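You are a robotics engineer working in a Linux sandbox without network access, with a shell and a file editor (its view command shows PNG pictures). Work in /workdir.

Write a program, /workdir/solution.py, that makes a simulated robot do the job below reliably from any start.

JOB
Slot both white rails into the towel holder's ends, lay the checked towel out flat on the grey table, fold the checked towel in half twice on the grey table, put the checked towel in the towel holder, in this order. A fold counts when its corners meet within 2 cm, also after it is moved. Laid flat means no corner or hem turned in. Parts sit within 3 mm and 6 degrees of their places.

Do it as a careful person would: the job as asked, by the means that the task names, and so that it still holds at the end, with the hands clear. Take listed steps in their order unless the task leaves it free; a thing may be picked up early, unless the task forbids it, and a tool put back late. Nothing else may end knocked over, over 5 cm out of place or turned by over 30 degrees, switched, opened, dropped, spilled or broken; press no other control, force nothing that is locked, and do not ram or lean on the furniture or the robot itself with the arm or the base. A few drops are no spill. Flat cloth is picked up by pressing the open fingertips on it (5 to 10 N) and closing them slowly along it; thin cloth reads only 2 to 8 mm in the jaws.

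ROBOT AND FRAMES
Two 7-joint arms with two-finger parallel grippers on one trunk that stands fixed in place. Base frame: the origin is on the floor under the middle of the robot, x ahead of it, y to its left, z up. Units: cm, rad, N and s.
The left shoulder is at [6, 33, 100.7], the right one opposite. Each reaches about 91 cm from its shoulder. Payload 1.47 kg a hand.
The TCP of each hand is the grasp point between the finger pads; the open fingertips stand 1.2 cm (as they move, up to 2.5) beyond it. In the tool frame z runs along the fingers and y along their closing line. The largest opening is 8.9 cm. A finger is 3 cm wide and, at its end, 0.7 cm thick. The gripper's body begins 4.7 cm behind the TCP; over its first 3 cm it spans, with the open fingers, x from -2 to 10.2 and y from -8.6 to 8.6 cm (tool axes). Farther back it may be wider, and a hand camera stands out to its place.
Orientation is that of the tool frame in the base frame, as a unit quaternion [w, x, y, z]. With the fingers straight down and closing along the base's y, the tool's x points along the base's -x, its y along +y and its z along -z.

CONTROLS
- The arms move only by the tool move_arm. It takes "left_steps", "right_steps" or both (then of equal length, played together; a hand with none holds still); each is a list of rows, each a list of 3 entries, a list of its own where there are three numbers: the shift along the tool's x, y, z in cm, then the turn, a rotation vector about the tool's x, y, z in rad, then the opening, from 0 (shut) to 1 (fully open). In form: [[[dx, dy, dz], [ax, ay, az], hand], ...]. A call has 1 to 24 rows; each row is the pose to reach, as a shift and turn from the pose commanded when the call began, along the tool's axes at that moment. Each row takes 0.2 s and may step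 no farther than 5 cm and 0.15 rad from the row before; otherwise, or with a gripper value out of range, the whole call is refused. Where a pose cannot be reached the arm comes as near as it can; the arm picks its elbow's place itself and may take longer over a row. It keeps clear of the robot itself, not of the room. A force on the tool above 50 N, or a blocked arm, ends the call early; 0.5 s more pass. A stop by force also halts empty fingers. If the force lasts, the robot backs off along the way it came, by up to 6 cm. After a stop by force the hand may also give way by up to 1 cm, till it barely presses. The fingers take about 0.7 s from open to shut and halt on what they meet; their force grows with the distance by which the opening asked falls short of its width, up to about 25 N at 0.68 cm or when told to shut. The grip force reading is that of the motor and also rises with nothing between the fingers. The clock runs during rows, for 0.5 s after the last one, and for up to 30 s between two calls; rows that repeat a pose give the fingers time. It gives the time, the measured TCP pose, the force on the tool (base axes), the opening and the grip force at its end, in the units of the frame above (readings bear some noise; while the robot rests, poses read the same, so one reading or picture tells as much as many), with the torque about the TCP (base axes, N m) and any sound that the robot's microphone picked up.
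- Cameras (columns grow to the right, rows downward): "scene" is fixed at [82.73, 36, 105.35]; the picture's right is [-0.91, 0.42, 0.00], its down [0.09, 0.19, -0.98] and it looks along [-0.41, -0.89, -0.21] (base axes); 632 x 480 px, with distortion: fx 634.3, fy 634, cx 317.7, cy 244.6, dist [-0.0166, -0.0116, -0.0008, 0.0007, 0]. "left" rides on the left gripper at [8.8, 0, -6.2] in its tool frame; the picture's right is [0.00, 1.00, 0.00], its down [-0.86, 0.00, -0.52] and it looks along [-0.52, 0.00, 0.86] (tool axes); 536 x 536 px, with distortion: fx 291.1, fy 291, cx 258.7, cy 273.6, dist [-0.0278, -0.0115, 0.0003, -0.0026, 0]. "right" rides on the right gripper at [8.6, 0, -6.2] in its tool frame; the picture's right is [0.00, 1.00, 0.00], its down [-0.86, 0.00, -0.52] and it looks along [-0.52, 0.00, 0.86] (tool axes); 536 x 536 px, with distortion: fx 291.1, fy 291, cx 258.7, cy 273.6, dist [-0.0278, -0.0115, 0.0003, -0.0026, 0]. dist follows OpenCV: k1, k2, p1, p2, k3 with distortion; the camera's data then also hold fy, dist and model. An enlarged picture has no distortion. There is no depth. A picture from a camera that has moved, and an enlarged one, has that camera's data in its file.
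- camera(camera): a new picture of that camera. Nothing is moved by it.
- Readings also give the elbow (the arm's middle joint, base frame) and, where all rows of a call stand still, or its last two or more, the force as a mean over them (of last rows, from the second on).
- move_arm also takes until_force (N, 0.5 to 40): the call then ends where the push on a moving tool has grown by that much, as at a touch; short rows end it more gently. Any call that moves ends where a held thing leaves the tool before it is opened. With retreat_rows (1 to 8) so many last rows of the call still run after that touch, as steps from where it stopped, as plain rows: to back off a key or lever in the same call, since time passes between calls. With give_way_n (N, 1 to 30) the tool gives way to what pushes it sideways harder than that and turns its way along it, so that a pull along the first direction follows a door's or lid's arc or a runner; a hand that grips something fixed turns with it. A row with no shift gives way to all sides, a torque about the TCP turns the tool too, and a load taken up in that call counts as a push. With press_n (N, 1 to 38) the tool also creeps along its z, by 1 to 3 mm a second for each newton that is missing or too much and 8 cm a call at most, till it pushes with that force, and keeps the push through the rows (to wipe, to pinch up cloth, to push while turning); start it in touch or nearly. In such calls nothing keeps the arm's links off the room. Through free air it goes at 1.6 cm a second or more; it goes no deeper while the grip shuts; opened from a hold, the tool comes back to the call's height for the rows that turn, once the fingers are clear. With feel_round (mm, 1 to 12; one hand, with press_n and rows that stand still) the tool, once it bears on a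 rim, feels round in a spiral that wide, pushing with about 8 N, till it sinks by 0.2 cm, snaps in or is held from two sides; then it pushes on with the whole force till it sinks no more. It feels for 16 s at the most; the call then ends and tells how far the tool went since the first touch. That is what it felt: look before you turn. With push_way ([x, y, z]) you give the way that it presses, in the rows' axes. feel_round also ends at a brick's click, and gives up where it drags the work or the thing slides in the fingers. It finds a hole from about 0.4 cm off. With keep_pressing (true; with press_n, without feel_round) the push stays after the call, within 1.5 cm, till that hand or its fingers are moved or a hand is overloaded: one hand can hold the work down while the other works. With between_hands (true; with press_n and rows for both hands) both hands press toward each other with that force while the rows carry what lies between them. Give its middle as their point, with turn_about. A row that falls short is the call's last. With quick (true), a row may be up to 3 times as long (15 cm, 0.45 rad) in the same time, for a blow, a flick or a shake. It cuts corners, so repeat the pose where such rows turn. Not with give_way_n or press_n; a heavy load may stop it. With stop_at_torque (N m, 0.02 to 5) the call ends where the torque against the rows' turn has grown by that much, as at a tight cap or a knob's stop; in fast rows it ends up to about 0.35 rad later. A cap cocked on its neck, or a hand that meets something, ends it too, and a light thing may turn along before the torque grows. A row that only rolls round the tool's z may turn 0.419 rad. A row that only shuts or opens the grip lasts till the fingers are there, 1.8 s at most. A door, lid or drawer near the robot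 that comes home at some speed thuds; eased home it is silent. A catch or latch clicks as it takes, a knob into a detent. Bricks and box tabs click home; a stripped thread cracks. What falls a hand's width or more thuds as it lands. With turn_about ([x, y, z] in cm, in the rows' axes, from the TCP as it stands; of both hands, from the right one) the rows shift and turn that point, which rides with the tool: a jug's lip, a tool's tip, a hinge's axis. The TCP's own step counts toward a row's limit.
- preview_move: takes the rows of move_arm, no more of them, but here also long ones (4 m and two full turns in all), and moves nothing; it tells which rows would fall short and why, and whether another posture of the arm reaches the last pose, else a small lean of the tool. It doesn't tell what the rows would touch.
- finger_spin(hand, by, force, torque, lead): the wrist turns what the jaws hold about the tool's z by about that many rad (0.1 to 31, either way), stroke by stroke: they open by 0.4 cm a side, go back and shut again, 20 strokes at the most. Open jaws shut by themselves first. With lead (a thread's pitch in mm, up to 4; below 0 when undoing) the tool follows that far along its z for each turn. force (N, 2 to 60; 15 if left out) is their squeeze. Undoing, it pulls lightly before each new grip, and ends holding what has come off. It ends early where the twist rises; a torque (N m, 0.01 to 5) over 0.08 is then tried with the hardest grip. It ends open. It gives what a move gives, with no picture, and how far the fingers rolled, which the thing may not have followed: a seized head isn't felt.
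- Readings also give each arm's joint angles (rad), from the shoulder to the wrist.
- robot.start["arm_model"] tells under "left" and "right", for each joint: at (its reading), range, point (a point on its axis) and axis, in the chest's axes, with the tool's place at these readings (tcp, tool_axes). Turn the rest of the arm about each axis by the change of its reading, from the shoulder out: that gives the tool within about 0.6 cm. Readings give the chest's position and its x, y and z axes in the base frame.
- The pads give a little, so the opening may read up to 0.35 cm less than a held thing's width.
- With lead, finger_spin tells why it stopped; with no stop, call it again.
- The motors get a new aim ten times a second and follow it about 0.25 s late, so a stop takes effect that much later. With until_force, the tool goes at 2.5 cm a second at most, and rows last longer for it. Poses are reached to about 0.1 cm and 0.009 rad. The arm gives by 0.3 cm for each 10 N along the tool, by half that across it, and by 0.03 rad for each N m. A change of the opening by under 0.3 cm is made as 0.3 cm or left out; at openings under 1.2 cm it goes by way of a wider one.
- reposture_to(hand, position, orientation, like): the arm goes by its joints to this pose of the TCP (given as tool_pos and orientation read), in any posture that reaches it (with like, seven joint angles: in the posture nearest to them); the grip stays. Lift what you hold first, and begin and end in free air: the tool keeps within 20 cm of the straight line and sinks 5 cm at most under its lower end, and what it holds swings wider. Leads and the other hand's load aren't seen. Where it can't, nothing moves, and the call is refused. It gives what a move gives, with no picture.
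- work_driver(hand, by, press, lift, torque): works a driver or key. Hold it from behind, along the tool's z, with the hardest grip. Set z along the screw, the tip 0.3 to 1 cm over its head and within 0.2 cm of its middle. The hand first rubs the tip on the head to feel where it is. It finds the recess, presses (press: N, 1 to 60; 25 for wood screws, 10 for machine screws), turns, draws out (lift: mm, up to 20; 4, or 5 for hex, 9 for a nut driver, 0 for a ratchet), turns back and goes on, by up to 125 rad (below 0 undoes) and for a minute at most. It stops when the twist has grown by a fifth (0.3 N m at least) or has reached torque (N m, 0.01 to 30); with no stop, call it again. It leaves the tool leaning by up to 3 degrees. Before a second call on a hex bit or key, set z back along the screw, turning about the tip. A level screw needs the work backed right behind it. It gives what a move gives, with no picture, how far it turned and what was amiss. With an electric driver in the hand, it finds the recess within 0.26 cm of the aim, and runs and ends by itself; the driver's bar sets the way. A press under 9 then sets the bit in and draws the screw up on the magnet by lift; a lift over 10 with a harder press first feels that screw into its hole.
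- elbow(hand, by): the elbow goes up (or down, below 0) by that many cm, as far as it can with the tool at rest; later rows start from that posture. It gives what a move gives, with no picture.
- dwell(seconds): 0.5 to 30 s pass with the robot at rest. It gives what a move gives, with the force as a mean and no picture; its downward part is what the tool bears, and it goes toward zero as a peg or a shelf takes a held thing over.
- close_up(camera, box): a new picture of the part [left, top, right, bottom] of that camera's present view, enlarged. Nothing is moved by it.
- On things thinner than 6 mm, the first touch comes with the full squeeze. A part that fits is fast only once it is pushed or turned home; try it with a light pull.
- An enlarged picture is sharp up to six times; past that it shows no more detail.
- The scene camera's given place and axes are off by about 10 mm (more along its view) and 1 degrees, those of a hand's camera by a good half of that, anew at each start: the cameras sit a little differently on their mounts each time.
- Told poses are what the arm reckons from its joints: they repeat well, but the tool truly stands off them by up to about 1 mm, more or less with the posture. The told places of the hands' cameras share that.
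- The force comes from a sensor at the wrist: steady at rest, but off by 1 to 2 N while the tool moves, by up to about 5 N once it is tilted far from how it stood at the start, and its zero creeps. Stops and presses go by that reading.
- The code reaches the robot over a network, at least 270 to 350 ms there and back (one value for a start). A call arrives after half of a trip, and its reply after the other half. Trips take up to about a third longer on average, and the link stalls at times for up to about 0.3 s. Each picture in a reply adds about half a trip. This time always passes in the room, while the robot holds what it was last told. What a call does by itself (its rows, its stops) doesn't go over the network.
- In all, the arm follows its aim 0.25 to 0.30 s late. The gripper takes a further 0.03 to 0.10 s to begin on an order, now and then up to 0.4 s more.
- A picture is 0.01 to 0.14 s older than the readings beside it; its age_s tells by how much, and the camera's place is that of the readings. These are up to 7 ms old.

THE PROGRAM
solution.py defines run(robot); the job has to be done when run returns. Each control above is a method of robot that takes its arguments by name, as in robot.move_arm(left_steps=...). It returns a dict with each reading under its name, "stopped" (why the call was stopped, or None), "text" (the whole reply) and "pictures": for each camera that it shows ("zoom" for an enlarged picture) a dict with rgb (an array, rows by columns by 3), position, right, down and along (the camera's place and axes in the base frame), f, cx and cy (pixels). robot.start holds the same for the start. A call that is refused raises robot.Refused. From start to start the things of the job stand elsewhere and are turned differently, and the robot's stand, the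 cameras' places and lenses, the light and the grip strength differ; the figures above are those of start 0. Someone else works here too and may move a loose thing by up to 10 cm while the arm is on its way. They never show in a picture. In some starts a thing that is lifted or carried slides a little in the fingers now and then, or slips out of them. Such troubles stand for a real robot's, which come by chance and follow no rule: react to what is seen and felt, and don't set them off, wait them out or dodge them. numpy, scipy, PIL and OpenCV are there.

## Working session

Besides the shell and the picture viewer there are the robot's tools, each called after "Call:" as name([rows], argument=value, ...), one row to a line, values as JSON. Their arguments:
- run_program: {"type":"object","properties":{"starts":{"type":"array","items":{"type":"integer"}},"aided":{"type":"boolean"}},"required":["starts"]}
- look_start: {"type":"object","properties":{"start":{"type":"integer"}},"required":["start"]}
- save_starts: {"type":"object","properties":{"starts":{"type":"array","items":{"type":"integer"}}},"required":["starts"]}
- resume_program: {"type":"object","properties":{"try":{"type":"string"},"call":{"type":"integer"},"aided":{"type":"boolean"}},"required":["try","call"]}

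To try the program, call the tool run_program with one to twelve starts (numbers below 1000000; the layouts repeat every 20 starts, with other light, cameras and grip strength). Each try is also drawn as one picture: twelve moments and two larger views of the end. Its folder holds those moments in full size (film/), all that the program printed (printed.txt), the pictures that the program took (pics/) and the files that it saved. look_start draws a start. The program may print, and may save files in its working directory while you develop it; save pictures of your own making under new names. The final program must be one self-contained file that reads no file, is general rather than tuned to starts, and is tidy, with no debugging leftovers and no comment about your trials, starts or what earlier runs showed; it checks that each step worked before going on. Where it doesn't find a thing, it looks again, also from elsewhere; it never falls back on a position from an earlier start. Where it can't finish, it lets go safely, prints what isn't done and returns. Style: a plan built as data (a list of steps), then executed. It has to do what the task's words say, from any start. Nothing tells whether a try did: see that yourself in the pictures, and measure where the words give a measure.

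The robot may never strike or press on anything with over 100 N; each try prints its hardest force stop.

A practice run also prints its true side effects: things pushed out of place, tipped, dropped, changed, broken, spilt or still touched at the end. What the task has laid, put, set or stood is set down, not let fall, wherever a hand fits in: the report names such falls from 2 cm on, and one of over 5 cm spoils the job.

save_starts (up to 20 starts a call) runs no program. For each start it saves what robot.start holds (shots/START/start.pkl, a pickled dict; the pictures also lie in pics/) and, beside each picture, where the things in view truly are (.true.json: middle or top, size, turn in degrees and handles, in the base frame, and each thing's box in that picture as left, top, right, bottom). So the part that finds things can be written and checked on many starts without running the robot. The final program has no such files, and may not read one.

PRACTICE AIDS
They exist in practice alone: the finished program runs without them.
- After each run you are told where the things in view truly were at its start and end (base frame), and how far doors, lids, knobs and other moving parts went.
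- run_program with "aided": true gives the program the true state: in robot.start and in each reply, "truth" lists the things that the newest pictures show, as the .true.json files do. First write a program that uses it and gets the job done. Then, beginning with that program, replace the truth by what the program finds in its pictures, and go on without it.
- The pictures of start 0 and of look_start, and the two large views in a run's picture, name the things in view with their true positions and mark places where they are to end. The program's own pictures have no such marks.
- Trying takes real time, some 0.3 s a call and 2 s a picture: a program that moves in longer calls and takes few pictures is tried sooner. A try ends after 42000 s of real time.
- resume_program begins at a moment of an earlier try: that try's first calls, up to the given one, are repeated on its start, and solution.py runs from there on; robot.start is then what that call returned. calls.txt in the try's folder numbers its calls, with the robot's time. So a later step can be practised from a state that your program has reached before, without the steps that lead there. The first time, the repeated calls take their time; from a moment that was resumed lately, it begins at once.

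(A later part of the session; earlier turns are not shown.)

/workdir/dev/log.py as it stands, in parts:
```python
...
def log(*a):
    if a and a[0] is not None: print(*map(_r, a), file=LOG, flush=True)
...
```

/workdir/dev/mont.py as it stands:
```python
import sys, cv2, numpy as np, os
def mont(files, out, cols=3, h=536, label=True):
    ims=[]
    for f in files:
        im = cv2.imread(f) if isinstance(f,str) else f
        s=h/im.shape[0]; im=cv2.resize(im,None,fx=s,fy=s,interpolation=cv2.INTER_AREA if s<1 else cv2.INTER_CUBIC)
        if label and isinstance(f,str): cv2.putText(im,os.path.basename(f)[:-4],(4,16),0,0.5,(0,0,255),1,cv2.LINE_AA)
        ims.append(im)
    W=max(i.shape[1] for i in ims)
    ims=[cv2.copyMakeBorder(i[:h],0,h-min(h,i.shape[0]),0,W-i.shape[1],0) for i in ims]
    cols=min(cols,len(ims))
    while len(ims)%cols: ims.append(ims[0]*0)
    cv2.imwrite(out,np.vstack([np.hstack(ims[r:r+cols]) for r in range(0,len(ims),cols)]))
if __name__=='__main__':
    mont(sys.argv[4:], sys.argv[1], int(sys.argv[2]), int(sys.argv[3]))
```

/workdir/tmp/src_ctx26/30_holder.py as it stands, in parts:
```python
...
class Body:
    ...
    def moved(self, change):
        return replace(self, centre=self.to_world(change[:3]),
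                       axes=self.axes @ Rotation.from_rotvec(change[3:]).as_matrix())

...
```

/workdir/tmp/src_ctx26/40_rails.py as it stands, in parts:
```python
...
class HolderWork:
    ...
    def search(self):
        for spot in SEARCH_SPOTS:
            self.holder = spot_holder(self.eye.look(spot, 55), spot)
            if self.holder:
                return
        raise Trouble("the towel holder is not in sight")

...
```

```bash
cd /workdir; for s in 339 340 346; do echo == $s; awk '/STEP lay the towel flat/{n++; buf=""} {buf=buf"\n"$0} END{print buf}' runs/105_start$s/log.txt | grep "TRUTH\|^flat\|^flick\|^turn over\|^relay\|^smooth\|^STEP\|^dragged\|^spread\|^pinch\|^crease\|^folded" | sed 's/^dragged.*/dragged/; s/^\(flat? \[[^]]*\] [0-9.]* \[[^]]*\]\).*/\1/' | cut -c1-210; done
```

```text
== 339
STEP lay the towel flat 938.4
   TRUTH [[10.9, -19.3, 0.1], [15.6, 12.3, 0.1], [-15.2, 17.4, 0.3], [-11.3, -10.4, 0.2]] [46.7  0.2] 0.73 77.4 pairs [23.9 31.2 31.9 28.1 45.  35.2]
flat? [36.83 32.85 32.45 33.44] 1.48 [1.48, 1.01, 0.78, 0.24]
relay [60.87 -2.9 ] -0.2 {'left': 4.4, 'right': 1.7} -12.42
pinch [['left', array([59.51,  9.7 , 74.13]), 0.24, 7.0, array([ 0.01, -0.  ])], ['right', array([ 54.04, -16.46,  74.2 ]), 0.43, 6.3, array([0.01, 0.  ])]]
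   TRUTH [[22.6, -16.8, 0.3], [22.4, 14.8, 0.1], [-22.2, 17.6, 0.1], [-22.8, -15.4, 0.5]] [50.1   0.15] 0.96 75.2 pairs [45.4 44.7 31.6 33.  56.5 54.4]
flat? [46.13 33.13 45.59 33.33] 0.99 [0.99, 0.48, 0.18, 0.48]
smooth 1.61 4.08
dragged
   TRUTH [[23.3, -17.1, 0.4], [23.1, 14.5, 0.1], [-22.5, 17.7, 0.1], [-23.8, -15.2, 0.5]] [53.33  0.27] 1.0 74.6 pairs [47.1 45.7 31.6 32.9 57.5 55.5]
flat? [47.28 33.07 47.1  33.24] 1.04 [1.04, 0.5, 0.27, 0.33]
smooth 0.1 0.1
dragged
   TRUTH [[23.3, -17.1, 0.3], [23.1, 14.5, 0.1], [-22.6, 17.7, 0.1], [-23.8, -15.2, 0.5]] [56.3   0.27] 1.0 74.6 pairs [47.1 45.8 31.6 32.9 57.6 55.5]
flat? [47.27 33.1  47.08 33.2 ] 1.09 [1.09, 0.53, 0.27, 0.31]
flick left [80.6  16.29] 4.68 [77.18 13.07 74.76] [ 0.08 -0.09]
   TRUTH [[23.3, -17.0, 0.3], [23.2, 14.4, 0.1], [-22.6, 17.8, 0.1], [-23.8, -15.2, 0.5]] [56.33  0.25] 1.0 74.6 pairs [47.1 45.9 31.5 32.9 57.6 55.5]
flat? [47.31 33.11 47.09 33.17] 1.19 [1.19, 0.47, 0.29, 0.24]
turn over
relay [80.15 -0.22] -0.02 {'left': 1.7, 'right': 1.7} 2.15
dragged
relay [74.92 -0.38] -0.02 {'left': 1.7, 'right': 1.7} -2.79
pinch [['left', array([71.34, 14.49, 74.14]), 0.24, 7.0, array([ 0.01, -0.  ])], ['right', array([ 70.62, -15.12,  74.08]), 0.41, 6.8, array([0., 0.])]]
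   TRUTH [[-0.3, -17.0, 46.0], [2.9, 15.4, 45.3], [-0.9, 17.1, 6.7], [-1.7, -15.4, 6.5]] [74.9  -0.18] 0.08 122.7 pairs [39.6 38.8 32.6 32.5 52.  49.8]
   TRUTH [[-13.6, -16.0, 0.6], [-12.6, 16.8, 1.2], [14.0, 16.0, 0.1], [12.1, -16.6, 0.1]] [48.35  1.75] 0.72 77.4 pairs [25.7 26.7 32.8 32.7 42.3 41.6]
flat? [33.98 33.44 33.53 32.91] 0.52 [0.52, 0.06, 0.2, 0.34]
relay [61.41  1.62] -0.08 {'left': 1.7, 'right': 1.7} -15.58
pinch [['left', array([58.63, 16.67, 74.16]), 0.19, 5.6, array([ 0.01, -0.  ])], ['right', array([ 56.43, -12.89,  74.11]), 0.19, 6.7, array([0.01, 0.  ])]]
   TRUTH [[-23.2, -15.8, 0.1], [-20.5, 16.8, 1.3], [22.4, 15.8, 0.1], [21.4, -16.6, 0.1]] [52.15 -0.05] 0.94 76.3 pairs [44.6 43.  32.7 32.4 55.6 53.6]
flat? [44.36 33.69 44.18 32.77] 0.9 [0.56, 0.76, 0.42, 0.9]
smooth 3.02 3.32
dragged
   TRUTH [[-24.6, -15.8, 0.1], [-22.2, 16.8, 1.3], [24.0, 15.7, 0.1], [22.8, -16.6, 0.1]] [55.5  -0.17] 0.99 75.3 pairs [47.4 46.2 32.7 32.3 57.9 56.1]
flat? [47.43 33.58 46.9  32.61] 0.73 [0.55, 0.73, 0.39, 0.56]
STEP pinch its middle 1272.3
crease [55.25 -0.29] -3.36 skew 21.15
pinch [['left', array([56.31, 14.4 , 74.16]), 0.31, 6.4, array([0.01, 0.01])], ['right', array([ 54.47, -14.93,  74.1 ]), 0.24, 6.9, array([ 0., -0.])]]
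STEP fold it in half 1292.4
   TRUTH [[-0.6, -17.2, 4.6], [-0.2, 15.6, 4.7], [1.1, 17.2, 4.1], [-0.2, -15.6, 3.9]] [55.15 -0.55] 0.06 101.5 pairs [ 1.9  2.3 32.8 32.8 34.6 31.1]
   TRUTH [[14.3, -9.1, 5.4], [-13.1, 7.5, 5.5], [-14.3, 9.0, 5.8], [13.0, -7.3, 5.1]] [68.47 14.32] 0.1 101.6 pairs [ 2.2  1.9 32.  31.8 33.8 30. ]
   TRUTH [[13.5, -10.5, 0.1], [-12.5, 8.3, 0.1], [-13.7, 11.2, 0.1], [12.6, -9.0, 0.3]] [59.38  3.9 ] 0.51 76.6 pairs [ 1.8  3.1 32.1 33.2 34.8 30.5]
STEP see that the first fold meets 1318.5
spread 1.24 stray white 0.1 [71.83 -5.91]
folded [34.51 23.83 33.3  23.11] 0.81 [34.61, 23.97] [ 73.04  -6.2   46.02  15.27  31.84  -3.88  58.35 -24.04]
   TRUTH [[13.5, -10.5, 0.1], [-12.5, 8.3, 0.1], [-13.7, 11.2, 0.1], [12.6, -9.0, 0.3]] [59.38  3.9 ] 0.52 75.7 pairs [ 1.8  3.1 32.1 33.2 34.8 30.5]
STEP pinch its new middle 1326.6
crease [52.07 -5.03] -37.96 skew 1.75
pinch [['right', array([ 45.82, -13.34,  74.45]), 0.36, -0.7]]
pinch [['left', array([58.24,  3.23, 74.57]), 1.27, 0.4]]
pinch [['left', array([58.54,  3.02, 74.58]), 1.27, 0.1]]
pinch [['left', array([58.01,  3.38, 74.6 ]), 0.48, 2.6]]
   TRUTH [[11.6, -8.8, 0.1], [-11.5, 6.8, 0.1], [-10.9, 9.2, 0.1], [10.6, -7.2, 0.3]] [59.15  3.75] 0.43 79.8 pairs [ 2.   2.4 27.9 27.  28.8 26.2]
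STEP fold it in half again 1397.4
   TRUTH [[-0.1, 0.0, 4.0], [-0.8, -1.3, 5.2], [0.0, 1.2, 6.1], [0.8, 0.2, 6.1]] [59.35  4.55] 0.06 96.2 pairs [2.2 2.8 2.  1.2 2.4 2.3]
   TRUTH [[0.6, -0.5, 2.4], [-0.2, -1.5, 3.5], [-0.4, 0.9, 4.1], [0.0, 1.0, 6.0]] [80.    5.97] 0.09 92.3 pairs [3.9 2.5 1.7 1.9 2.4 3.5]
   TRUTH [[1.6, -0.7, 1.8], [-0.1, -1.3, 1.0], [-0.7, 1.1, 0.3], [-0.8, 1.1, 1.0]] [63.7   8.65] 0.27 77.1 pairs [3.1 2.6 2.  0.7 3.3 2.5]
STEP look at the holder again 1431.9
STEP see that the second fold meets 1435.2
spread 3.36 stray white 0.0 [63.06  9.07]
folded [23.81 16.63 23.18 18.78] 0.82 [23.84, 19.04] [ 47.02  11.04  45.38 -12.71  61.96 -14.04  65.67   8.84]
   TRUTH [[1.7, -0.7, 1.9], [-0.1, -1.3, 1.0], [-0.7, 1.1, 0.3], [-0.8, 1.1, 1.0]] [63.73  8.65] 0.28 77.1 pairs [3.2 2.6 2.1 0.7 3.4 2.5]
STEP see that the second fold meets 1451.9
spread 3.32 stray white 0.0 [63.07  9.05]
folded [23.79 16.58 23.25 18.8 ] 0.88 [23.83, 19.04] [ 47.01  10.99  45.41 -12.74  61.94 -14.09  65.68   8.86]
   TRUTH [[1.7, -0.7, 1.9], [-0.1, -1.3, 1.0], [-0.7, 1.1, 0.3], [-0.8, 1.1, 1.0]] [63.73  8.65] 0.28 77.1 pairs [3.2 2.6 2.1 0.7 3.4 2.5]
== 340
STEP lay the towel flat 272.0
   TRUTH [[12.9, -16.2, 0.1], [9.9, 14.8, 0.1], [-11.0, 17.2, 0.1], [-11.9, -16.0, 0.3]] [ 50.98 -11.25] 0.67 77.4 pairs [24.8 21.  31.1 33.2 41.1 37.7]
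flat? [32.72 32.21 34.22 31.39] 1.5 [0.84, 1.5, 0.78, 0.48]
relay [ 63.77 -10.75] 0.03 {'left': 4.4, 'right': 1.7} -8.48
pinch [['left', array([59.58,  1.19, 74.11]), 0.24, 7.2, array([ 0.01, -0.  ])], ['right', array([ 60.32, -25.84,  74.14]), 0.24, 7.4, array([ 0.01, -0.  ])]]
   TRUTH [[24.3, -14.4, 0.1], [20.6, 16.2, 0.1], [-22.8, 15.7, -2.9], [-22.1, -17.5, 0.2]] [ 48.9 -11.3] 0.94 76.0 pairs [46.5 43.5 30.8 33.4 56.  54.4]
flat? [41.65 33.6  45.4  32.89] 1.15 [1.15, 0.03, 0.25, 0.49]
dragged
   TRUTH [[22.0, -15.1, 0.1], [18.4, 16.4, 0.1], [-20.0, 15.5, -7.9], [-20.3, -16.9, -6.1]] [ 47.12 -11.43] 0.87 74.8 pairs [42.8 39.2 31.7 32.5 52.6 51.4]
flat? [39.12 33.19 40.76 33.18] 1.54 [1.54, 0.3, 0.32, 0.6]
smooth 8.08 13.37
dragged
   TRUTH [[25.2, -14.9, 0.1], [21.4, 16.7, 0.1], [-24.4, 15.6, 0.1], [-22.1, -17.4, 0.6]] [ 57.23 -10.8 ] 1.0 74.7 pairs [47.4 45.8 31.8 33.1 58.2 55.3]
flat? [47.59 33.22 47.54 33.24] 1.48 [1.48, 0.33, 0.14, 0.44]
flick left [80.46  7.44] 5.45 [76.83  3.32 75.02] [ 0.16 -0.15]
   TRUTH [[25.2, -14.9, 0.1], [21.4, 16.7, 0.1], [-24.4, 15.6, 0.1], [-22.1, -17.4, 0.6]] [ 57.23 -10.8 ] 1.0 74.7 pairs [47.4 45.8 31.8 33.1 58.2 55.3]
flat? [47.57 33.22 47.55 33.2 ] 1.4 [1.4, 0.37, 0.16, 0.44]
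turn over
relay [81.52 -9.17] 0.06 {'left': 4.4, 'right': 1.7} 6.37
dragged
relay [71.64 -9.79] 0.06 {'left': 4.4, 'right': 1.7} -2.33
pinch [['left', array([66.98,  2.11, 74.1 ]), 0.24, 8.0, array([ 0., -0.])], ['right', array([ 68.65, -24.9 ,  74.14]), 0.29, 6.8, array([ 0.  , -0.01])]]
   TRUTH [[3.3, -16.3, 46.8], [-0.3, 15.4, 46.3], [-2.6, 16.9, 4.9], [-0.5, -16.1, 4.9]] [73.17 -7.53] 0.09 122.7 pairs [42.1 41.5 31.9 33.1 53.8 52. ]
   TRUTH [[-10.0, -17.2, 0.8], [-14.8, 14.2, 0.5], [11.1, 18.0, 0.1], [13.8, -14.9, 0.1]] [51.32 -8.97] 0.69 76.0 pairs [23.9 26.2 31.8 33.  41.  40.8]
flat? [33.2  32.02 33.75 32.09] 0.41 [0.24, 0.38, 0.25, 0.31]
relay [63.82 -7.46] 0.07 {'left': 1.7, 'right': 1.7} -11.79
pinch [['left', array([58.86,  6.97, 74.14]), 0.24, 8.4, array([0.01, 0.  ])], ['right', array([ 60.92, -22.49,  74.14]), 0.11, 6.3, array([0., 0.])]]
relay [64.33 -7.03] 0.1 {'left': 1.7, 'right': 1.7} -11.88
pinch [['left', array([59.  ,  7.27, 74.14]), 0.24, 7.1, array([ 0.01, -0.  ])], ['right', array([ 62.11, -22.24,  74.21]), 0.24, 7.1, array([ 0.02, -0.  ])]]
   TRUTH [[-20.9, -19.4, 0.1], [-24.2, 13.1, 0.6], [21.0, 19.6, 0.1], [24.1, -13.2, 0.1]] [ 50.7  -12.68] 0.97 75.7 pairs [45.4 45.7 32.7 32.9 57.2 55. ]
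flat? [45.3  33.69 44.16 33.01] 0.49 [0.47, 0.1, 0.19, 0.14]
smooth 3.04 8.46
dragged
   TRUTH [[-22.6, -18.7, 0.1], [-24.2, 13.8, 1.2], [22.0, 18.9, 0.1], [24.9, -14.0, 0.1]] [ 58.12 -11.4 ] 1.0 75.2 pairs [47.7 46.5 32.6 33.  58.3 56.4]
flat? [47.71 33.58 47.11 32.94] 0.82 [0.42, 0.82, 0.22, 0.34]
smooth 0.09 0.08
dragged
   TRUTH [[-22.5, -18.8, 0.1], [-24.3, 13.7, 1.2], [21.8, 18.9, 0.1], [24.9, -13.9, 0.1]] [ 61.17 -11.23] 1.0 75.2 pairs [47.7 46.4 32.6 32.9 58.2 56.4]
flat? [47.76 33.6  47.2  32.97] 0.88 [0.39, 0.88, 0.32, 0.25]
flick right [35.87  3.5 ] 4.26 [39.22  0.68 74.71] [ 0. -0.]
   TRUTH [[-22.4, -18.9, 0.1], [-24.8, 14.3, 1.2], [22.0, 18.8, 0.1], [25.1, -14.1, 0.1]] [ 60.98 -11.07] 1.0 75.2 pairs [47.7 47.  33.3 33.  58.2 57.4]
flat? [47.71 33.62 47.12 32.92] 0.41 [0.41, 0.2, 0.23, 0.28]
STEP pinch its middle 689.0
crease [ 60.93 -11.07] 4.44 skew 11.88
pinch [['left', array([59.97,  3.59, 74.11]), 0.24, 6.7, array([0.01, 0.  ])], ['right', array([ 62.26, -25.82,  74.13]), 0.24, 7.1, array([ 0., -0.])]]
STEP fold it in half 702.6
   TRUTH [[1.1, -16.9, 3.8], [-2.5, 15.9, 4.4], [-0.3, 17.2, 4.1], [1.5, -16.2, 3.8]] [ 60.65 -11.1 ] 0.05 101.7 pairs [ 0.8  2.6 33.  33.4 34.1 32.4]
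   TRUTH [[8.6, -14.4, 4.1], [-9.0, 13.0, 4.7], [-8.5, 14.4, 5.2], [8.9, -13.2, 4.7]] [72.7  -2.15] 0.09 101.8 pairs [ 1.4  1.6 32.6 32.6 33.5 31.7]
   TRUTH [[8.3, -14.6, 0.1], [-8.5, 13.0, 0.1], [-7.9, 15.4, 0.2], [8.0, -14.0, 0.3]] [60.17 -8.35] 0.51 76.6 pairs [ 0.7  2.5 32.3 33.4 34.1 31.6]
STEP see that the first fold meets 730.9
spread 0.7 stray white 0.0 [ 67.75 -22.46]
folded [33.82 23.58 33.32 23.3 ] 0.53 [34.0, 24.0] [ 68.39 -22.73  52.62   7.19  32.    -4.27  47.78 -33.62]
   TRUTH [[8.3, -14.6, 0.1], [-8.5, 13.0, 0.1], [-7.9, 15.4, 0.2], [8.0, -14.0, 0.3]] [60.17 -8.35] 0.52 74.6 pairs [ 0.7  2.5 32.3 33.4 34.1 31.6]
STEP pinch its new middle 737.0
crease [ 49.85 -13.55] -61.54 skew -7.58
pinch [['right', array([ 40.85, -18.64,  74.71]), 0.4, 0.6]]
pinch [['left', array([58.83, -8.37, 74.49]), 0.53, 0.4]]
   TRUTH [[7.8, -13.0, 0.1], [-7.8, 11.4, 0.1], [-7.5, 13.8, 0.2], [7.5, -12.4, 0.3]] [59.45 -8.45] 0.45 79.4 pairs [ 0.7  2.4 28.9 30.1 30.8 28.2]
STEP fold it in half again 768.3
   TRUTH [[0.7, -0.1, 4.0], [-0.6, -0.5, 5.3], [-0.6, 1.2, 4.3], [0.7, -0.5, 4.7]] [60.45 -8.18] 0.06 95.1 pairs [0.8 2.  1.9 2.2 1.9 1.4]
== 346
STEP lay the towel flat 309.6
   TRUTH [[17.4, -17.0, 0.6], [16.0, 14.8, 0.1], [-15.6, 15.8, 0.3], [-17.9, -13.7, 2.6]] [43.57 -5.95] 0.82 77.4 pairs [35.5 31.6 31.7 29.7 46.5 44.3]
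flat? [38.03 32.46 41.26 33.22] 2.0 [1.47, 0.6, 2.0, 0.28]
relay [61.44 -6.27] -0.01 {'left': 4.4, 'right': 1.7} -12.38
pinch [['left', array([57.67,  5.98, 74.17]), 0.27, 7.3, array([ 0.01, -0.  ])], ['right', array([ 57.43, -21.07,  74.12]), 0.32, 7.0, array([ 0.01, -0.  ])]]
   TRUTH [[22.2, -17.7, 0.5], [23.1, 13.5, 0.1], [-21.7, 18.7, 0.1], [-23.7, -14.5, 0.1]] [42.48 -5.6 ] 0.97 75.7 pairs [46.  45.1 31.2 33.3 57.  54.5]
flat? [46.47 33.26 45.73 33.26] 1.51 [1.51, 0.36, 0.02, 0.32]
dragged
   TRUTH [[20.4, -17.8, 0.6], [21.3, 14.0, 0.1], [-20.0, 18.6, 0.1], [-21.8, -14.6, 0.1]] [40.58 -5.45] 0.91 77.4 pairs [42.3 41.6 31.8 33.2 54.4 51.7]
flat? [43.19 33.25 42.99 33.29] 1.5 [1.5, 0.41, 0.2, 0.34]
smooth 4.21 8.05
dragged
   TRUTH [[22.6, -18.0, 0.5], [23.5, 13.7, 0.1], [-22.0, 18.7, 0.1], [-24.2, -14.3, 0.1]] [46.38 -5.87] 1.0 74.7 pairs [46.9 45.8 31.7 33.1 57.8 55.3]
flat? [47.46 33.13 47.41 33.29] 1.49 [1.49, 0.4, 0.31, 0.36]
flick left [71.74  9.35] 5.47 [67.61  5.79 74.74] [0. 0.]
   TRUTH [[22.6, -18.0, 0.5], [23.5, 13.7, 0.1], [-22.0, 18.7, 0.1], [-24.2, -14.3, 0.1]] [46.38 -5.87] 1.0 74.7 pairs [46.9 45.8 31.7 33.1 57.8 55.3]
flat? [47.46 33.14 47.46 33.32] 1.53 [1.53, 0.37, 0.35, 0.36]
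turn over
relay [70.59 -7.19] -0.07 {'left': 4.4, 'right': 1.7} -3.13
pinch [['left', array([67.62,  5.18, 74.19]), 0.27, 7.2, array([ 0.01, -0.  ])], ['right', array([ 65.53, -21.62,  74.11]), 0.27, 7.1, array([0., 0.])]]
   TRUTH [[1.5, -16.8, 47.1], [2.3, 15.6, 46.0], [-0.5, 16.8, 4.9], [-3.4, -15.7, 5.2]] [70.95 -5.95] 0.1 122.7 pairs [42.2 41.2 32.3 32.6 54.  51.7]
   TRUTH [[-16.8, -15.5, 0.5], [-14.3, 16.9, 0.9], [16.5, 15.9, 0.2], [14.6, -17.2, 0.4]] [46.   -4.28] 0.79 77.4 pairs [31.4 30.8 32.5 33.2 45.8 44.7]
flat? [36.86 33.68 37.4  32.93] 0.52 [0.3, 0.15, 0.07, 0.16]
relay [61.81 -5.  ] -0.06 {'left': 1.7, 'right': 1.7} -13.16
pinch [['left', array([58.79,  9.95, 74.24]), 0.32, 6.6, array([ 0.01, -0.  ])], ['right', array([ 57.02, -19.66,  74.11]), 0.27, 7.1, array([0., 0.])]]
   TRUTH [[-24.5, -15.3, 0.1], [-21.5, 17.6, 1.2], [24.0, 15.0, 0.1], [22.1, -17.4, 0.1]] [43.02 -5.53] 0.97 75.8 pairs [46.6 45.6 33.1 32.5 57.2 55.9]
flat? [45.77 33.65 44.81 33.15] 0.97 [0.42, 0.69, 0.1, 0.24]
dragged
   TRUTH [[-22.5, -15.3, 0.1], [-19.5, 17.6, 1.2], [22.4, 15.5, 0.1], [19.8, -17.8, 0.1]] [41.05 -5.5 ] 0.91 76.7 pairs [42.4 42.  33.1 33.4 54.4 52.9]
flat? [42.91 33.8  42.01 33.1 ] 0.81 [0.49, 0.81, 0.2, 0.44]
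smooth 5.19 8.23
dragged
   TRUTH [[-25.0, -15.1, 0.1], [-21.8, 17.7, 1.2], [24.6, 15.3, 0.1], [22.1, -18.0, 0.1]] [46.88 -5.92] 1.0 75.2 pairs [47.2 46.5 33.  33.4 58.2 56.6]
flat? [47.39 33.54 47.51 33.24] 0.54 [0.4, 0.54, 0.3, 0.37]
STEP pinch its middle 643.4
crease [46.85 -5.57] -4.22 skew 9.86
pinch [['left', array([48.14,  9.15, 74.17]), 0.24, 8.3, array([ 0., -0.])], ['right', array([ 45.86, -20.43,  74.1 ]), 0.27, 6.8, array([-0., -0.])]]
STEP fold it in half 662.7
   TRUTH [[-1.4, -16.8, 4.1], [0.1, 16.1, 4.9], [2.4, 16.9, 4.0], [-1.1, -16.3, 4.2]] [46.75 -6.03] 0.06 101.8 pairs [ 0.5  2.5 32.9 33.4 33.9 32.4]
   TRUTH [[5.8, -15.8, 4.4], [-7.2, 14.4, 5.4], [-5.0, 16.6, 5.3], [6.2, -15.0, 5.3]] [83.95  5.75] 0.09 101.7 pairs [ 1.3  3.1 32.9 33.5 34.2 32.3]
   TRUTH [[6.1, -15.5, 0.3], [-6.3, 14.3, 0.1], [-5.5, 16.5, 0.2], [5.8, -15.2, 0.4]] [69.82  0.53] 0.51 76.7 pairs [ 0.4  2.3 32.3 33.7 34.  31.9]
STEP see that the first fold meets 694.0
spread 0.5 stray white 0.0 [ 75.66 -14.41]
folded [34.   23.43 33.53 23.41] 0.54 [34.19, 23.85] [ 76.04 -14.74  64.47  17.23  42.54   8.98  53.97 -22.54]
   TRUTH [[6.1, -15.5, 0.3], [-6.3, 14.3, 0.1], [-5.5, 16.5, 0.2], [5.8, -15.2, 0.4]] [69.82  0.53] 0.52 74.7 pairs [ 0.4  2.3 32.3 33.7 34.  31.9]
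STEP pinch its new middle 701.0
crease [58.88 -2.9 ] -69.95 skew -2.32
pinch [['right', array([49.27, -6.64, 74.58]), 0.41, 0.6]]
pinch [['left', array([68.51,  0.85, 74.5 ]), 0.24, -0.2]]
pinch [['left', array([68.41,  1.23, 74.52]), 0.24, -0.4]]
pinch [['left', array([68.64,  0.51, 74.52]), 1.28, 0.0]]
STEP see that the first fold meets 805.9
spread 1.63 stray white 1.59 [ 74.5  -13.72]
folded [33.66 23.33 31.43 23.34] 0.82 [33.69, 24.33] [ 75.14 -15.22  64.46  16.7   42.59   8.59  52.58 -21.21]
   TRUTH [[5.3, -16.0, 0.3], [-6.0, 14.0, 0.1], [-4.8, 16.0, 0.3], [5.3, -14.0, 0.3]] [69.05  0.35] 0.49 75.9 pairs [ 1.9  2.3 32.1 31.7 33.5 30.3]
STEP pinch its new middle 815.5
crease [58.31 -2.91] -72.39 skew 15.68
pinch [['right', array([48.6 , -6.16, 74.57]), 0.41, 0.5]]
pinch [['left', array([67.99,  0.37, 74.51]), 1.24, -0.3]]
pinch [['left', array([68.2 , -0.03, 74.57]), 1.12, 0.4]]
pinch [['left', array([67.94,  0.7 , 74.6 ]), 0.36, 2.5]]
   TRUTH [[4.7, -14.0, 0.3], [-5.8, 12.5, 0.1], [-3.6, 13.5, 0.4], [4.7, -12.1, 0.3]] [69.1   0.67] 0.43 79.9 pairs [ 1.9  2.4 28.5 26.9 28.7 26.7]
STEP fold it in half again 893.6
   TRUTH [[0.2, -0.7, 3.4], [-1.4, -0.4, 4.6], [0.4, 1.7, 5.5], [0.8, -0.5, 5.5]] [69.6   0.62] 0.06 95.6 pairs [2.2 2.9 2.  2.2 3.2 2.4]
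```

```bash
cd /workdir
cat > dev/x1.py <<'EOF'
import sys,re,glob,ast
import numpy as np
for d in sorted(sum((glob.glob(f'/workdir/runs/{r}_start*') for r in sys.argv[1:]),[])):
    L=open(d+'/log.txt').read().splitlines()
    out=[];step='';cur=None
    for l in L:
        if l.startswith('STEP'):
            step=l
            if 'by that hem' in l: cur={'t':l.split()[-1],'s':''}; out.append(cur)
            if 'a corner' in l: cur=None
        if cur is None: continue
        if 'TRUTH' in l:
            C=np.array(ast.literal_eval(re.search(r'\[\[.*?\]\]',l).group(0)))
            p=[float(x) for x in re.search(r'pairs \[(.*)\]',l).group(1).split()]
            if 'by that hem' in step:
                free=2 if C[0,2]<C[3,2] else 3
                cur['s']+=f'hover {p[free]:.1f} z{np.sort(C[:,2])[:2]} '; cur['free']=free; cur['n']=0
            elif 'towel flat' in step and C[:,2].max()<20:
                if cur.get('n')==0: cur['s']+=f"| landed {p[cur['free']]:.1f} z {C[1 if cur['free']==2 else 3,2]} "
                cur['n']=1; cur['last']=f'| flat z1 {C[1,2]} z3 {C[3,2]} hems {p[2]} {p[3]} '
            elif 'first fold meets' in step and 'c1' not in cur['s']:
                cur['s']+=cur['last']+f'| c1 {p[0]} {p[1]}'
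        if l.startswith('turn over'): cur['s']+='TURN '
        if l.startswith('flick'): cur['s']+='flick '
    for c in out: print(d[-12:],c['t'],c['s'])
EOF
python3 dev/x1.py 091 094 102 105
```

```text
091_start300 253.3 hover 31.4 z[6.  6.8] | landed 32.5 z 0.1 | flat z1 0.1 z3 0.2 hems 33.4 33.2 | c1 0.9 0.4
091_start301 243.4 hover 32.6 z[6.3 7.2] | landed 33.0 z 0.4 | flat z1 0.3 z3 0.2 hems 32.8 33.2 | c1 0.7 0.4
091_start302 281.2 hover 31.9 z[4.  6.6] | landed 33.4 z 0.1 | flat z1 0.1 z3 1.2 hems 33.1 32.5 | c1 2.4 0.3
091_start303 243.9 hover 32.4 z[3.5 7.1] | landed 33.5 z 0.6 | flat z1 0.5 z3 0.5 hems 33.2 33.2 | c1 0.4 0.7
091_start304 252.7 hover 30.2 z[4.3 5.4] | landed 30.2 z 0.6 flick flick TURN flick | flat z1 1.6 z3 0.5 hems 32.7 33.0 | c1 0.7 2.6
091_start305 269.5 hover 30.7 z[4.9 7.8] | landed 29.5 z 0.1 
091_start305 690.1 hover 14.0 z[ 3.9 17.8] | landed 12.5 z 0.3 
091_start306 266.5 hover 32.8 z[6.3 6.6] | landed 33.0 z 0.4 | flat z1 0.4 z3 0.4 hems 32.8 33.3 | c1 0.4 0.6
091_start307 465.9 hover 16.6 z[ 8.7 16.6] | landed 20.1 z 0.1 
091_start307 637.7 hover 32.4 z[6.7 8.4] | landed 32.9 z 0.1 TURN | flat z1 0.7 z3 0.1 hems 33.4 33.4 | c1 0.5 0.3
091_start308 278.9 hover 29.3 z[4.3 5.8] | landed 32.9 z 0.1 
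091_start308 496.1 hover 30.3 z[3.3 6.7] | landed 33.1 z 1.6 | flat z1 1.2 z3 0.7 hems 32.7 32.8 | c1 2.8 1.4
091_start309 282.4 hover 31.8 z[3.1 7.1] | landed 33.1 z 0.1 | flat z1 0.1 z3 0.1 hems 32.8 33.2 | c1 0.3 0.3
091_start311 274.0 hover 33.3 z[4.9 5.2] | landed 33.4 z 0.2 flick | flat z1 0.1 z3 1.0 hems 33.4 33.0 | c1 0.9 0.3
094_start312 277.4 hover 31.9 z[3.9 7.9] | landed 33.1 z 0.1 flick flick | flat z1 0.1 z3 0.3 hems 33.0 33.0 | c1 0.9 0.4
094_start312 887.5 hover 21.5 z[5.  7.9] | landed 18.4 z 0.2 
094_start312 1066.2 hover 32.7 z[5.6 6.3] | landed 32.6 z 1.3 flick TURN flick flick | flat z1 0.1 z3 0.8 hems 33.6 32.9 | c1 0.8 0.2
094_start313 253.6 hover 32.7 z[6.  6.4] | landed 32.9 z 0.1 flick flick | flat z1 0.1 z3 0.5 hems 32.9 33.2 | c1 0.8 0.7
094_start314 267.3 hover 29.4 z[3.6 5.2] | landed 32.8 z 0.1 flick flick | flat z1 0.1 z3 0.1 hems 33.2 33.3 | c1 0.8 0.5
094_start315 282.0 hover 30.5 z[4.2 7.8] | landed 33.0 z 0.1 flick flick | flat z1 0.1 z3 0.1 hems 33.1 33.3 | c1 0.3 0.2
094_start315 1185.7 hover 26.9 z[3.5 5.2] 
094_start316 250.0 hover 31.7 z[6.2 7.6] | landed 31.8 z 0.1 flick flick | flat z1 0.1 z3 0.3 hems 32.7 33.3 | c1 0.7 0.6
094_start317 286.6 hover 32.7 z[6.3 6.6] | landed 33.0 z 0.4 flick flick | flat z1 0.3 z3 1.5 hems 32.8 33.1 | c1 0.5 0.5
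094_start318 252.1 hover 30.7 z[3.7 7.2] | landed 33.2 z 0.6 flick flick flick | flat z1 0.4 z3 1.7 hems 32.9 32.7 | c1 5.1 0.6
094_start319 281.7 hover 32.9 z[4.5 5.7] | landed 33.3 z 0.1 flick flick | flat z1 0.1 z3 0.2 hems 33.1 32.9 | c1 0.9 0.5
094_start320 273.5 hover 31.8 z[5.9 6.4] | landed 32.8 z 0.1 flick flick | flat z1 0.1 z3 0.1 hems 32.7 33.0 | c1 0.7 0.5
094_start321 281.1 hover 31.5 z[6.6 7. ] | landed 31.3 z 0.1 flick TURN TURN flick 
094_start321 1052.4 hover 32.3 z[7.  8.5] | landed 32.2 z 0.1 flick TURN flick flick | flat z1 1.5 z3 0.1 hems 32.7 33.0 | c1 0.1 0.8
094_start322 265.1 hover 33.0 z[6.2 7.7] | landed 33.2 z 0.2 flick flick flick | flat z1 0.1 z3 1.3 hems 33.3 32.9 | c1 2.5 0.4
094_start322 934.3 hover 9.5 z[ 6.5 14.6] | landed 10.0 z 0.3 
094_start322 1136.5 hover 31.8 z[5.9 7.5] 
094_start323 357.8 hover 31.8 z[3.5 6.7] | landed 33.0 z 0.1 flick flick | flat z1 0.1 z3 0.9 hems 33.1 33.0 | c1 0.3 0.2
102_start324 262.5 hover 33.0 z[6.1 6.3] | landed 33.4 z 0.4 | flat z1 0.3 z3 0.1 hems 33.4 33.1 | c1 0.5 0.4
102_start325 405.4 hover 30.3 z[4.4 4.5] | landed 22.2 z 0.3 
102_start325 575.6 hover 32.1 z[6.3 6.5] | landed 32.1 z 0.1 flick flick TURN | flat z1 0.6 z3 0.1 hems 33.5 32.6 | c1 0.6 0.4
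102_start326 258.4 hover 32.5 z[6.5 7.3] | landed 33.2 z 0.5 
102_start327 299.5 hover 32.4 z[3.2 5.8] | landed 33.3 z 0.3 
102_start327 680.1 hover 32.2 z[4.1 4.8] | landed 33.2 z 0.2 | flat z1 0.1 z3 0.3 hems 33.5 33.0 | c1 0.9 0.6
102_start328 271.5 hover 30.6 z[6.  6.3] | landed 31.6 z 0.1 
102_start329 276.9 hover 32.0 z[6.6 7. ] | landed 31.4 z 0.1 | flat z1 0.1 z3 0.2 hems 32.7 33.3 | c1 0.6 0.7
102_start330 317.4 hover 32.3 z[6.4 6.4] | landed 31.7 z 0.1 flick TURN flick TURN | flat z1 0.1 z3 0.1 hems 33.1 33.8 | c1 0.4 0.9
102_start331 308.0 hover 30.6 z[6.4 7.3] | landed 31.7 z 0.1 flick flick TURN 
102_start332 281.5 hover 31.1 z[5.8 7.1] | landed 31.2 z 0.1 | flat z1 0.1 z3 0.1 hems 33.0 33.0 | c1 0.8 0.7
102_start333 256.2 hover 31.0 z[6.3 7.9] | landed 29.9 z 0.1 
102_start333 538.0 hover 31.3 z[2.4 6.8] | landed 30.1 z 0.1 flick TURN flick flick flick TURN 
102_start334 249.2 hover 28.7 z[2.3 3.8] | landed 32.5 z 0.1 | flat z1 0.1 z3 0.1 hems 32.7 33.4 | c1 0.8 0.2
102_start335 254.1 hover 32.4 z[3.1 7. ] | landed 33.2 z 0.1 | flat z1 0.1 z3 0.1 hems 33.3 32.9 | c1 0.5 0.2
105_start336 590.4 
105_start337 276.7 hover 32.6 z[4.6 6.4] | landed 32.9 z 0.3 | flat z1 0.2 z3 0.8 hems 33.2 33.1 | c1 0.5 0.3
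105_start338 305.5 hover 17.9 z[8.  9.9] | landed 14.4 z 0.2 
105_start338 485.8 hover 26.9 z[3.6 5.3] | landed 27.1 z 0.1 flick | flat z1 0.1 z3 0.1 hems 32.9 32.0 | c1 1.0 0.7
105_start339 299.7 hover 31.3 z[5.4 6.9] | landed 31.7 z 0.1 | flat z1 0.1 z3 0.1 hems 33.3 33.1 | c1 0.7 0.3
105_start339 911.6 hover 32.1 z[4.5 8.4] | landed 31.9 z 0.1 flick TURN | flat z1 1.3 z3 0.1 hems 32.7 32.3 | c1 1.8 3.1
105_start340 248.9 hover 30.8 z[6.  7.5] | landed 31.1 z 0.1 flick TURN flick | flat z1 1.2 z3 0.1 hems 33.3 33.0 | c1 0.7 2.5
105_start341 268.5 hover 32.1 z[4.1 7. ] | landed 33.1 z 0.1 | flat z1 0.1 z3 0.1 hems 33.2 33.0 | c1 0.8 0.5
105_start342 408.6 hover 30.6 z[4.  7.4] | landed 32.8 z 0.1 | flat z1 0.1 z3 0.1 hems 33.3 32.8 | c1 0.4 0.1
105_start343 286.3 hover 33.0 z[6.2 7.2] | landed 33.3 z 0.1 | flat z1 0.1 z3 0.5 hems 33.2 33.4 | c1 0.6 0.4
105_start344 257.1 hover 32.9 z[5.6 6.4] | landed 33.3 z 0.2 flick flick | flat z1 0.1 z3 1.1 hems 33.2 33.1 | c1 0.5 0.3
105_start345 319.6 hover 31.9 z[2.8 6.8] | landed 32.7 z 0.1 | flat z1 0.1 z3 0.7 hems 33.1 33.0 | c1 0.5 0.3
105_start346 285.2 hover 27.7 z[1.7 7.2] | landed 31.7 z 0.1 flick TURN | flat z1 1.2 z3 0.1 hems 33.0 33.4 | c1 0.4 2.3
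105_start347 272.0 hover 32.7 z[5.8 6.6] | landed 33.0 z 0.1 | flat z1 0.1 z3 0.2 hems 32.9 33.0 | c1 0.9 0.5
```

```bash
cd /workdir; nproc; free -g | head -2; tail -22 runs/105_start340/log.txt | cut -c1-330
```

```text
2
               total        used        free      shared  buff/cache   available
Mem:               3           0           3           0           0           3
spot [ 56.   -10.18] 0.0 0.71 [11.0, 10.0, 2.0] [77. 71. 54. 44. 49.]
spot [ 60.   -10.18] 0.0 3.22 [11.0, 10.0, 2.0] [81. 75. 57. 48. 53.]
spot [ 56.   -14.18] 0.0 3.34 [12.0, 12.5, 6.0] [79. 71. 56. 43. 50.]
spot [ 56.   -12.18] -8.0 3.5 [12.0, 10.31, 2.5] [81. 69. 55. 42. 49.]
spot [ 52.   -10.18] 0.0 4.66 [11.0, 10.0, 2.0] [74. 67. 50. 40. 45.]
spot [ 58.   -11.18] 8.0 6.12 [10.55, 11.0, 2.5] [77. 75. 55. 47. 52.]
spot [ 52.   -11.18] -8.0 6.31 [11.0, 9.96, 2.0] [77. 65. 52. 39. 45.]
spot [ 60.   -14.18] 0.0 7.19 [12.5, 12.54, 6.0] [83. 75. 59. 47. 54.]
spot [ 54.   -11.18] 8.0 7.21 [10.5, 11.0, 2.0] [74. 71. 52. 43. 48.]
spot [ 54.   -17.18] -4.0 7.33 [9.01, 10.44, 8.5] [80. 67. 57. 40. 49.]
spot [ 52.   -14.18] 0.0 7.96 [12.0, 12.5, 6.0] [76. 67. 53. 39. 46.]
spot [ 54.   -13.18] -16.0 8.57 [10.5, 9.82, 2.0] [82. 65. 55. 40. 48.]
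landing [ 56.   -10.18] 0.0 1.4
  moved 772.5 [['left', array([58.85, -8.68, 93.55]), 0.53], ['right', array([ 40.68, -18.51,  93.61]), 0.4]]
   TRUTH [[0.7, -0.1, 4.0], [-0.6, -0.5, 5.3], [-0.6, 1.2, 4.3], [0.7, -0.5, 4.7]] [60.45 -8.18] 0.06 95.1 pairs [0.8 2.  1.9 2.2 1.9 1.4]
  moved 783.1 [['left', array([77.77,  0.09, 94.27]), 0.44], ['right', array([ 77.89, -20.46,  94.23]), 0.35]]
TROUBLE OutOfReach('stopped in row 1 (left hand): the arm was blocked (arm near the other arm); the commanded pose is now the measured one')
  moved 796.8 [['left', array([ 43.59, -19.22, 131.89]), 0.44]]
  moved 807.5 [['left', array([ 31.01, -12.09, 130.37]), 0.44]]
  moved 815.2 [['left', array([75.97, -8.87, 77.25]), 0.4]]
REPOSTURE left 822.5 [ 27.88  37.67 108.14] [2.02, 1.06, -2.69, 2.37, 0.4, 1.76, -0.81]
   -> 827.1 [ 27.98  37.99 108.  ] [-0.2, -0.87, -0.02, 2.4, -0.01, 1.61, -0.21]
```

Call:
look_start(start=340)

```text
t: 0.0
left_tool_pos: [46.26, -1.3, 102.39]
left_orientation: [0.0, 0.0, 1.0, 0.0]
left_wrist_force: [0.0, 0.0, 0.0]
left_torque: [0.0, 0.0, 0.0]
left_gripper_width: 8.89
left_finger_force: 0.0
left_joint angles: [0.532, 0.176, 0.194, 1.663, -0.035, 1.304, -2.41]
left_elbow: [14.29, 27.0, 128.59]
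right_tool_pos: [40.87, -46.94, 105.39]
right_orientation: [0.0, -0.001, 1.0, 0.0]
right_wrist_force: [0.0, 0.0, 0.0]
right_torque: [0.0, 0.0, 0.0]
right_gripper_width: 8.89
right_finger_force: 0.0
right_joint angles: [-1.304, -0.508, 0.73, 2.131, 0.335, 1.414, 2.445]
right_elbow: [6.51, -21.61, 128.18]
chest position: [-0.01, -0.01, 100.69]
chest axes: [[1.0, 0.0004, 0.0], [-0.0004, 1.0, 0.0], [0.0, 0.0, 1.0]]
pictures: runs/106_start340/pics/000_scene.png, runs/106_start340/pics/000_right.png, runs/106_start340/pics/000_left.png
```

```bash
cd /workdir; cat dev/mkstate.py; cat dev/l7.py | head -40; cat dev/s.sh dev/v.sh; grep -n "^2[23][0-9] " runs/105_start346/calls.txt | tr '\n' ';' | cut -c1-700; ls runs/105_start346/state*
```

```text
"""mkstate.py RUN:t ... -> dev/states.py (states of earlier tries, keyed by time, for resume_program)"""
import sys, pickle, zlib, base64, numpy as np
def slim(o):
    if isinstance(o, dict):
        if o.get('_class') == 'Chart': return {k: v for k, v in o.items() if k != 'points'}
        return {k: slim(v) for k, v in o.items()}
    if isinstance(o, list): return [slim(v) for v in o]
    if isinstance(o, np.ndarray) and o.size > 1000: return o.round(1).astype(np.float16)
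    return o
out = {}
for a in sys.argv[1:]:
    run, t = a.split(':')
    out[float(t)] = (run, base64.b64encode(zlib.compress(pickle.dumps(slim(pickle.load(open(f'/workdir/runs/{run}/state_{float(t):06.1f}.pkl', 'rb')))), 9)).decode())
open('/workdir/dev/states.py', 'w').write('STATES = ' + repr(out) + '''
def resume(robot):
    import zlib, base64
    arms = Arms(robot); plan = make_plan(arms)
    run, blob = STATES[min(STATES, key=lambda t: abs(t - robot.start['t']))]
    restore(pickle.loads(zlib.decompress(base64.b64decode(blob))))
    table = _ARMS[3].table
    if table is not None:
        c = table.chart; c.points = c.origin + c.cell * np.moveaxis(np.indices((c.size, c.size)), 0, -1)
        table._to = {k: v.astype(float) for k, v in table._to.items()}
    return (int(run.split('start')[1]), plan, *_ARMS)
def own():
    return np.array([t for t in _ARMS[0].call('camera', camera='scene')['truth'] if t['name'] == 'checked towel'][0]['own_corners'])
''')
def run(robot):
    n, plan, arms, eye, work, sp, fo, so = resume(robot)
    log('VARIANT', V); globals().update(V.get('g', {}))
    sp.cloth = Cloth(eye.snap(), sp.where, sp.table.edge, QUARTER.ground)
    so.line_up(); P = fo.packet
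    def show(tag, P=P, pic=True):
        C = own(); L = np.array([[*P.locate(c), c[2] - 74] for c in C])[V.get('order', [0, 3, 2, 1])]
        log('%-8s' % tag, '  '.join('%5.1f %4.1f %4.1f' % tuple(l) for l in L - L[1]), ' spread %.1f' % max(math.dist(a, b) for a, b in itertools.combinations(C, 2)), L[1].round(1), arms.width('right'))
        if pic: peek((C.mean(0) + arms.fingertips('right')) / 2, 150)
    show('start', pic=False)
    length = side_lengths(sp.cloth.quadrangle()[0])[::2].mean()
    if not so.gather(P.moved(-length / 2, V.get('side', 0))): return
    arms.holding.add('right')
    grip = P.moved(GRIP_DEPTH - PACKET_LENGTH / 2)
    for item in V['path']:
        if isinstance(item, list): arms.dash([so.towing(grip.moved(a), h, l) for a, h, l in item]); show('dash')
        else:
            a, h, l = item[:3]
            try: so.arms.go(so.towing(grip.moved(a), h, l), step=2, rest=2 * (len(item) > 3))
            except Trouble as t: log('TROUBLE', t)
            if len(item) > 3: show('%g %g' % (h, l))
    so.let_go(grip.moved(V['end']), 1.0); show('end')
#!/bin/bash
cd /workdir; date; d=$(ls -d runs/*_start* | tail -1); grep -v -E "^(shot|VARIANT|route|at gate|edge)" $d/log.txt | cut -c1-200; rm -rf tmp/z; mkdir -p tmp/z
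python3 -c "
import cv2,glob,os
for f in glob.glob('$d/pics/*zoom*.png'): cv2.imwrite('tmp/z/'+os.path.basename(f), cv2.imread(f)[::${3:--1},::${3:--1}])"
python3 dev/mont.py tmp/m.png ${1:-4} ${2:-330} tmp/z/*.png
#!/bin/bash
cd /workdir; echo "V = dict($1)" > dev/var.py; bash dev/build.sh dev/states.py ${2:-dev/l1.py} dev/var.py
220:220 662.7 s move_arm;221:221 664.1 s preview_move;222:222 667.2 s move_arm;223:223 667.5 s camera;224:224 674.1 s move_arm;225:225 675.8 s move_arm;226:226 677.6 s move_arm;227:227 677.9 s camera;228:228 682.4 s move_arm;229:229 682.8 s camera;230:230 684.2 s move_arm;231:231 685.6 s move_arm;232:232 687.5 s move_arm;233:233 692.1 s move_arm;234:234 694.0 s reposture_to;235:235 698.8 s move_arm;236:236 699.1 s camera;237:237 701.0 s move_arm;238:238 701.3 s camera;239:239 706.3 s move_arm;
runs/105_start346/state_0000.0.pkl
runs/105_start346/state_0006.6.pkl
runs/105_start346/state_0028.9.pkl
runs/105_start346/state_0034.9.pkl
runs/105_start346/state_0076.9.pkl
runs/105_start346/state_0130.0.pkl
runs/105_start346/state_0138.1.pkl
runs/105_start346/state_0165.1.pkl
runs/105_start346/state_0227.4.pkl
runs/105_start346/state_0285.2.pkl
runs/105_start346/state_0309.6.pkl
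runs/105_start346/state_0643.4.pkl
runs/105_start346/state_0662.7.pkl
runs/105_start346/state_0694.0.pkl
runs/105_start346/state_0701.0.pkl
runs/105_start346/state_0805.9.pkl
runs/105_start346/state_0815.5.pkl
runs/105_start346/state_0893.6.pkl
```

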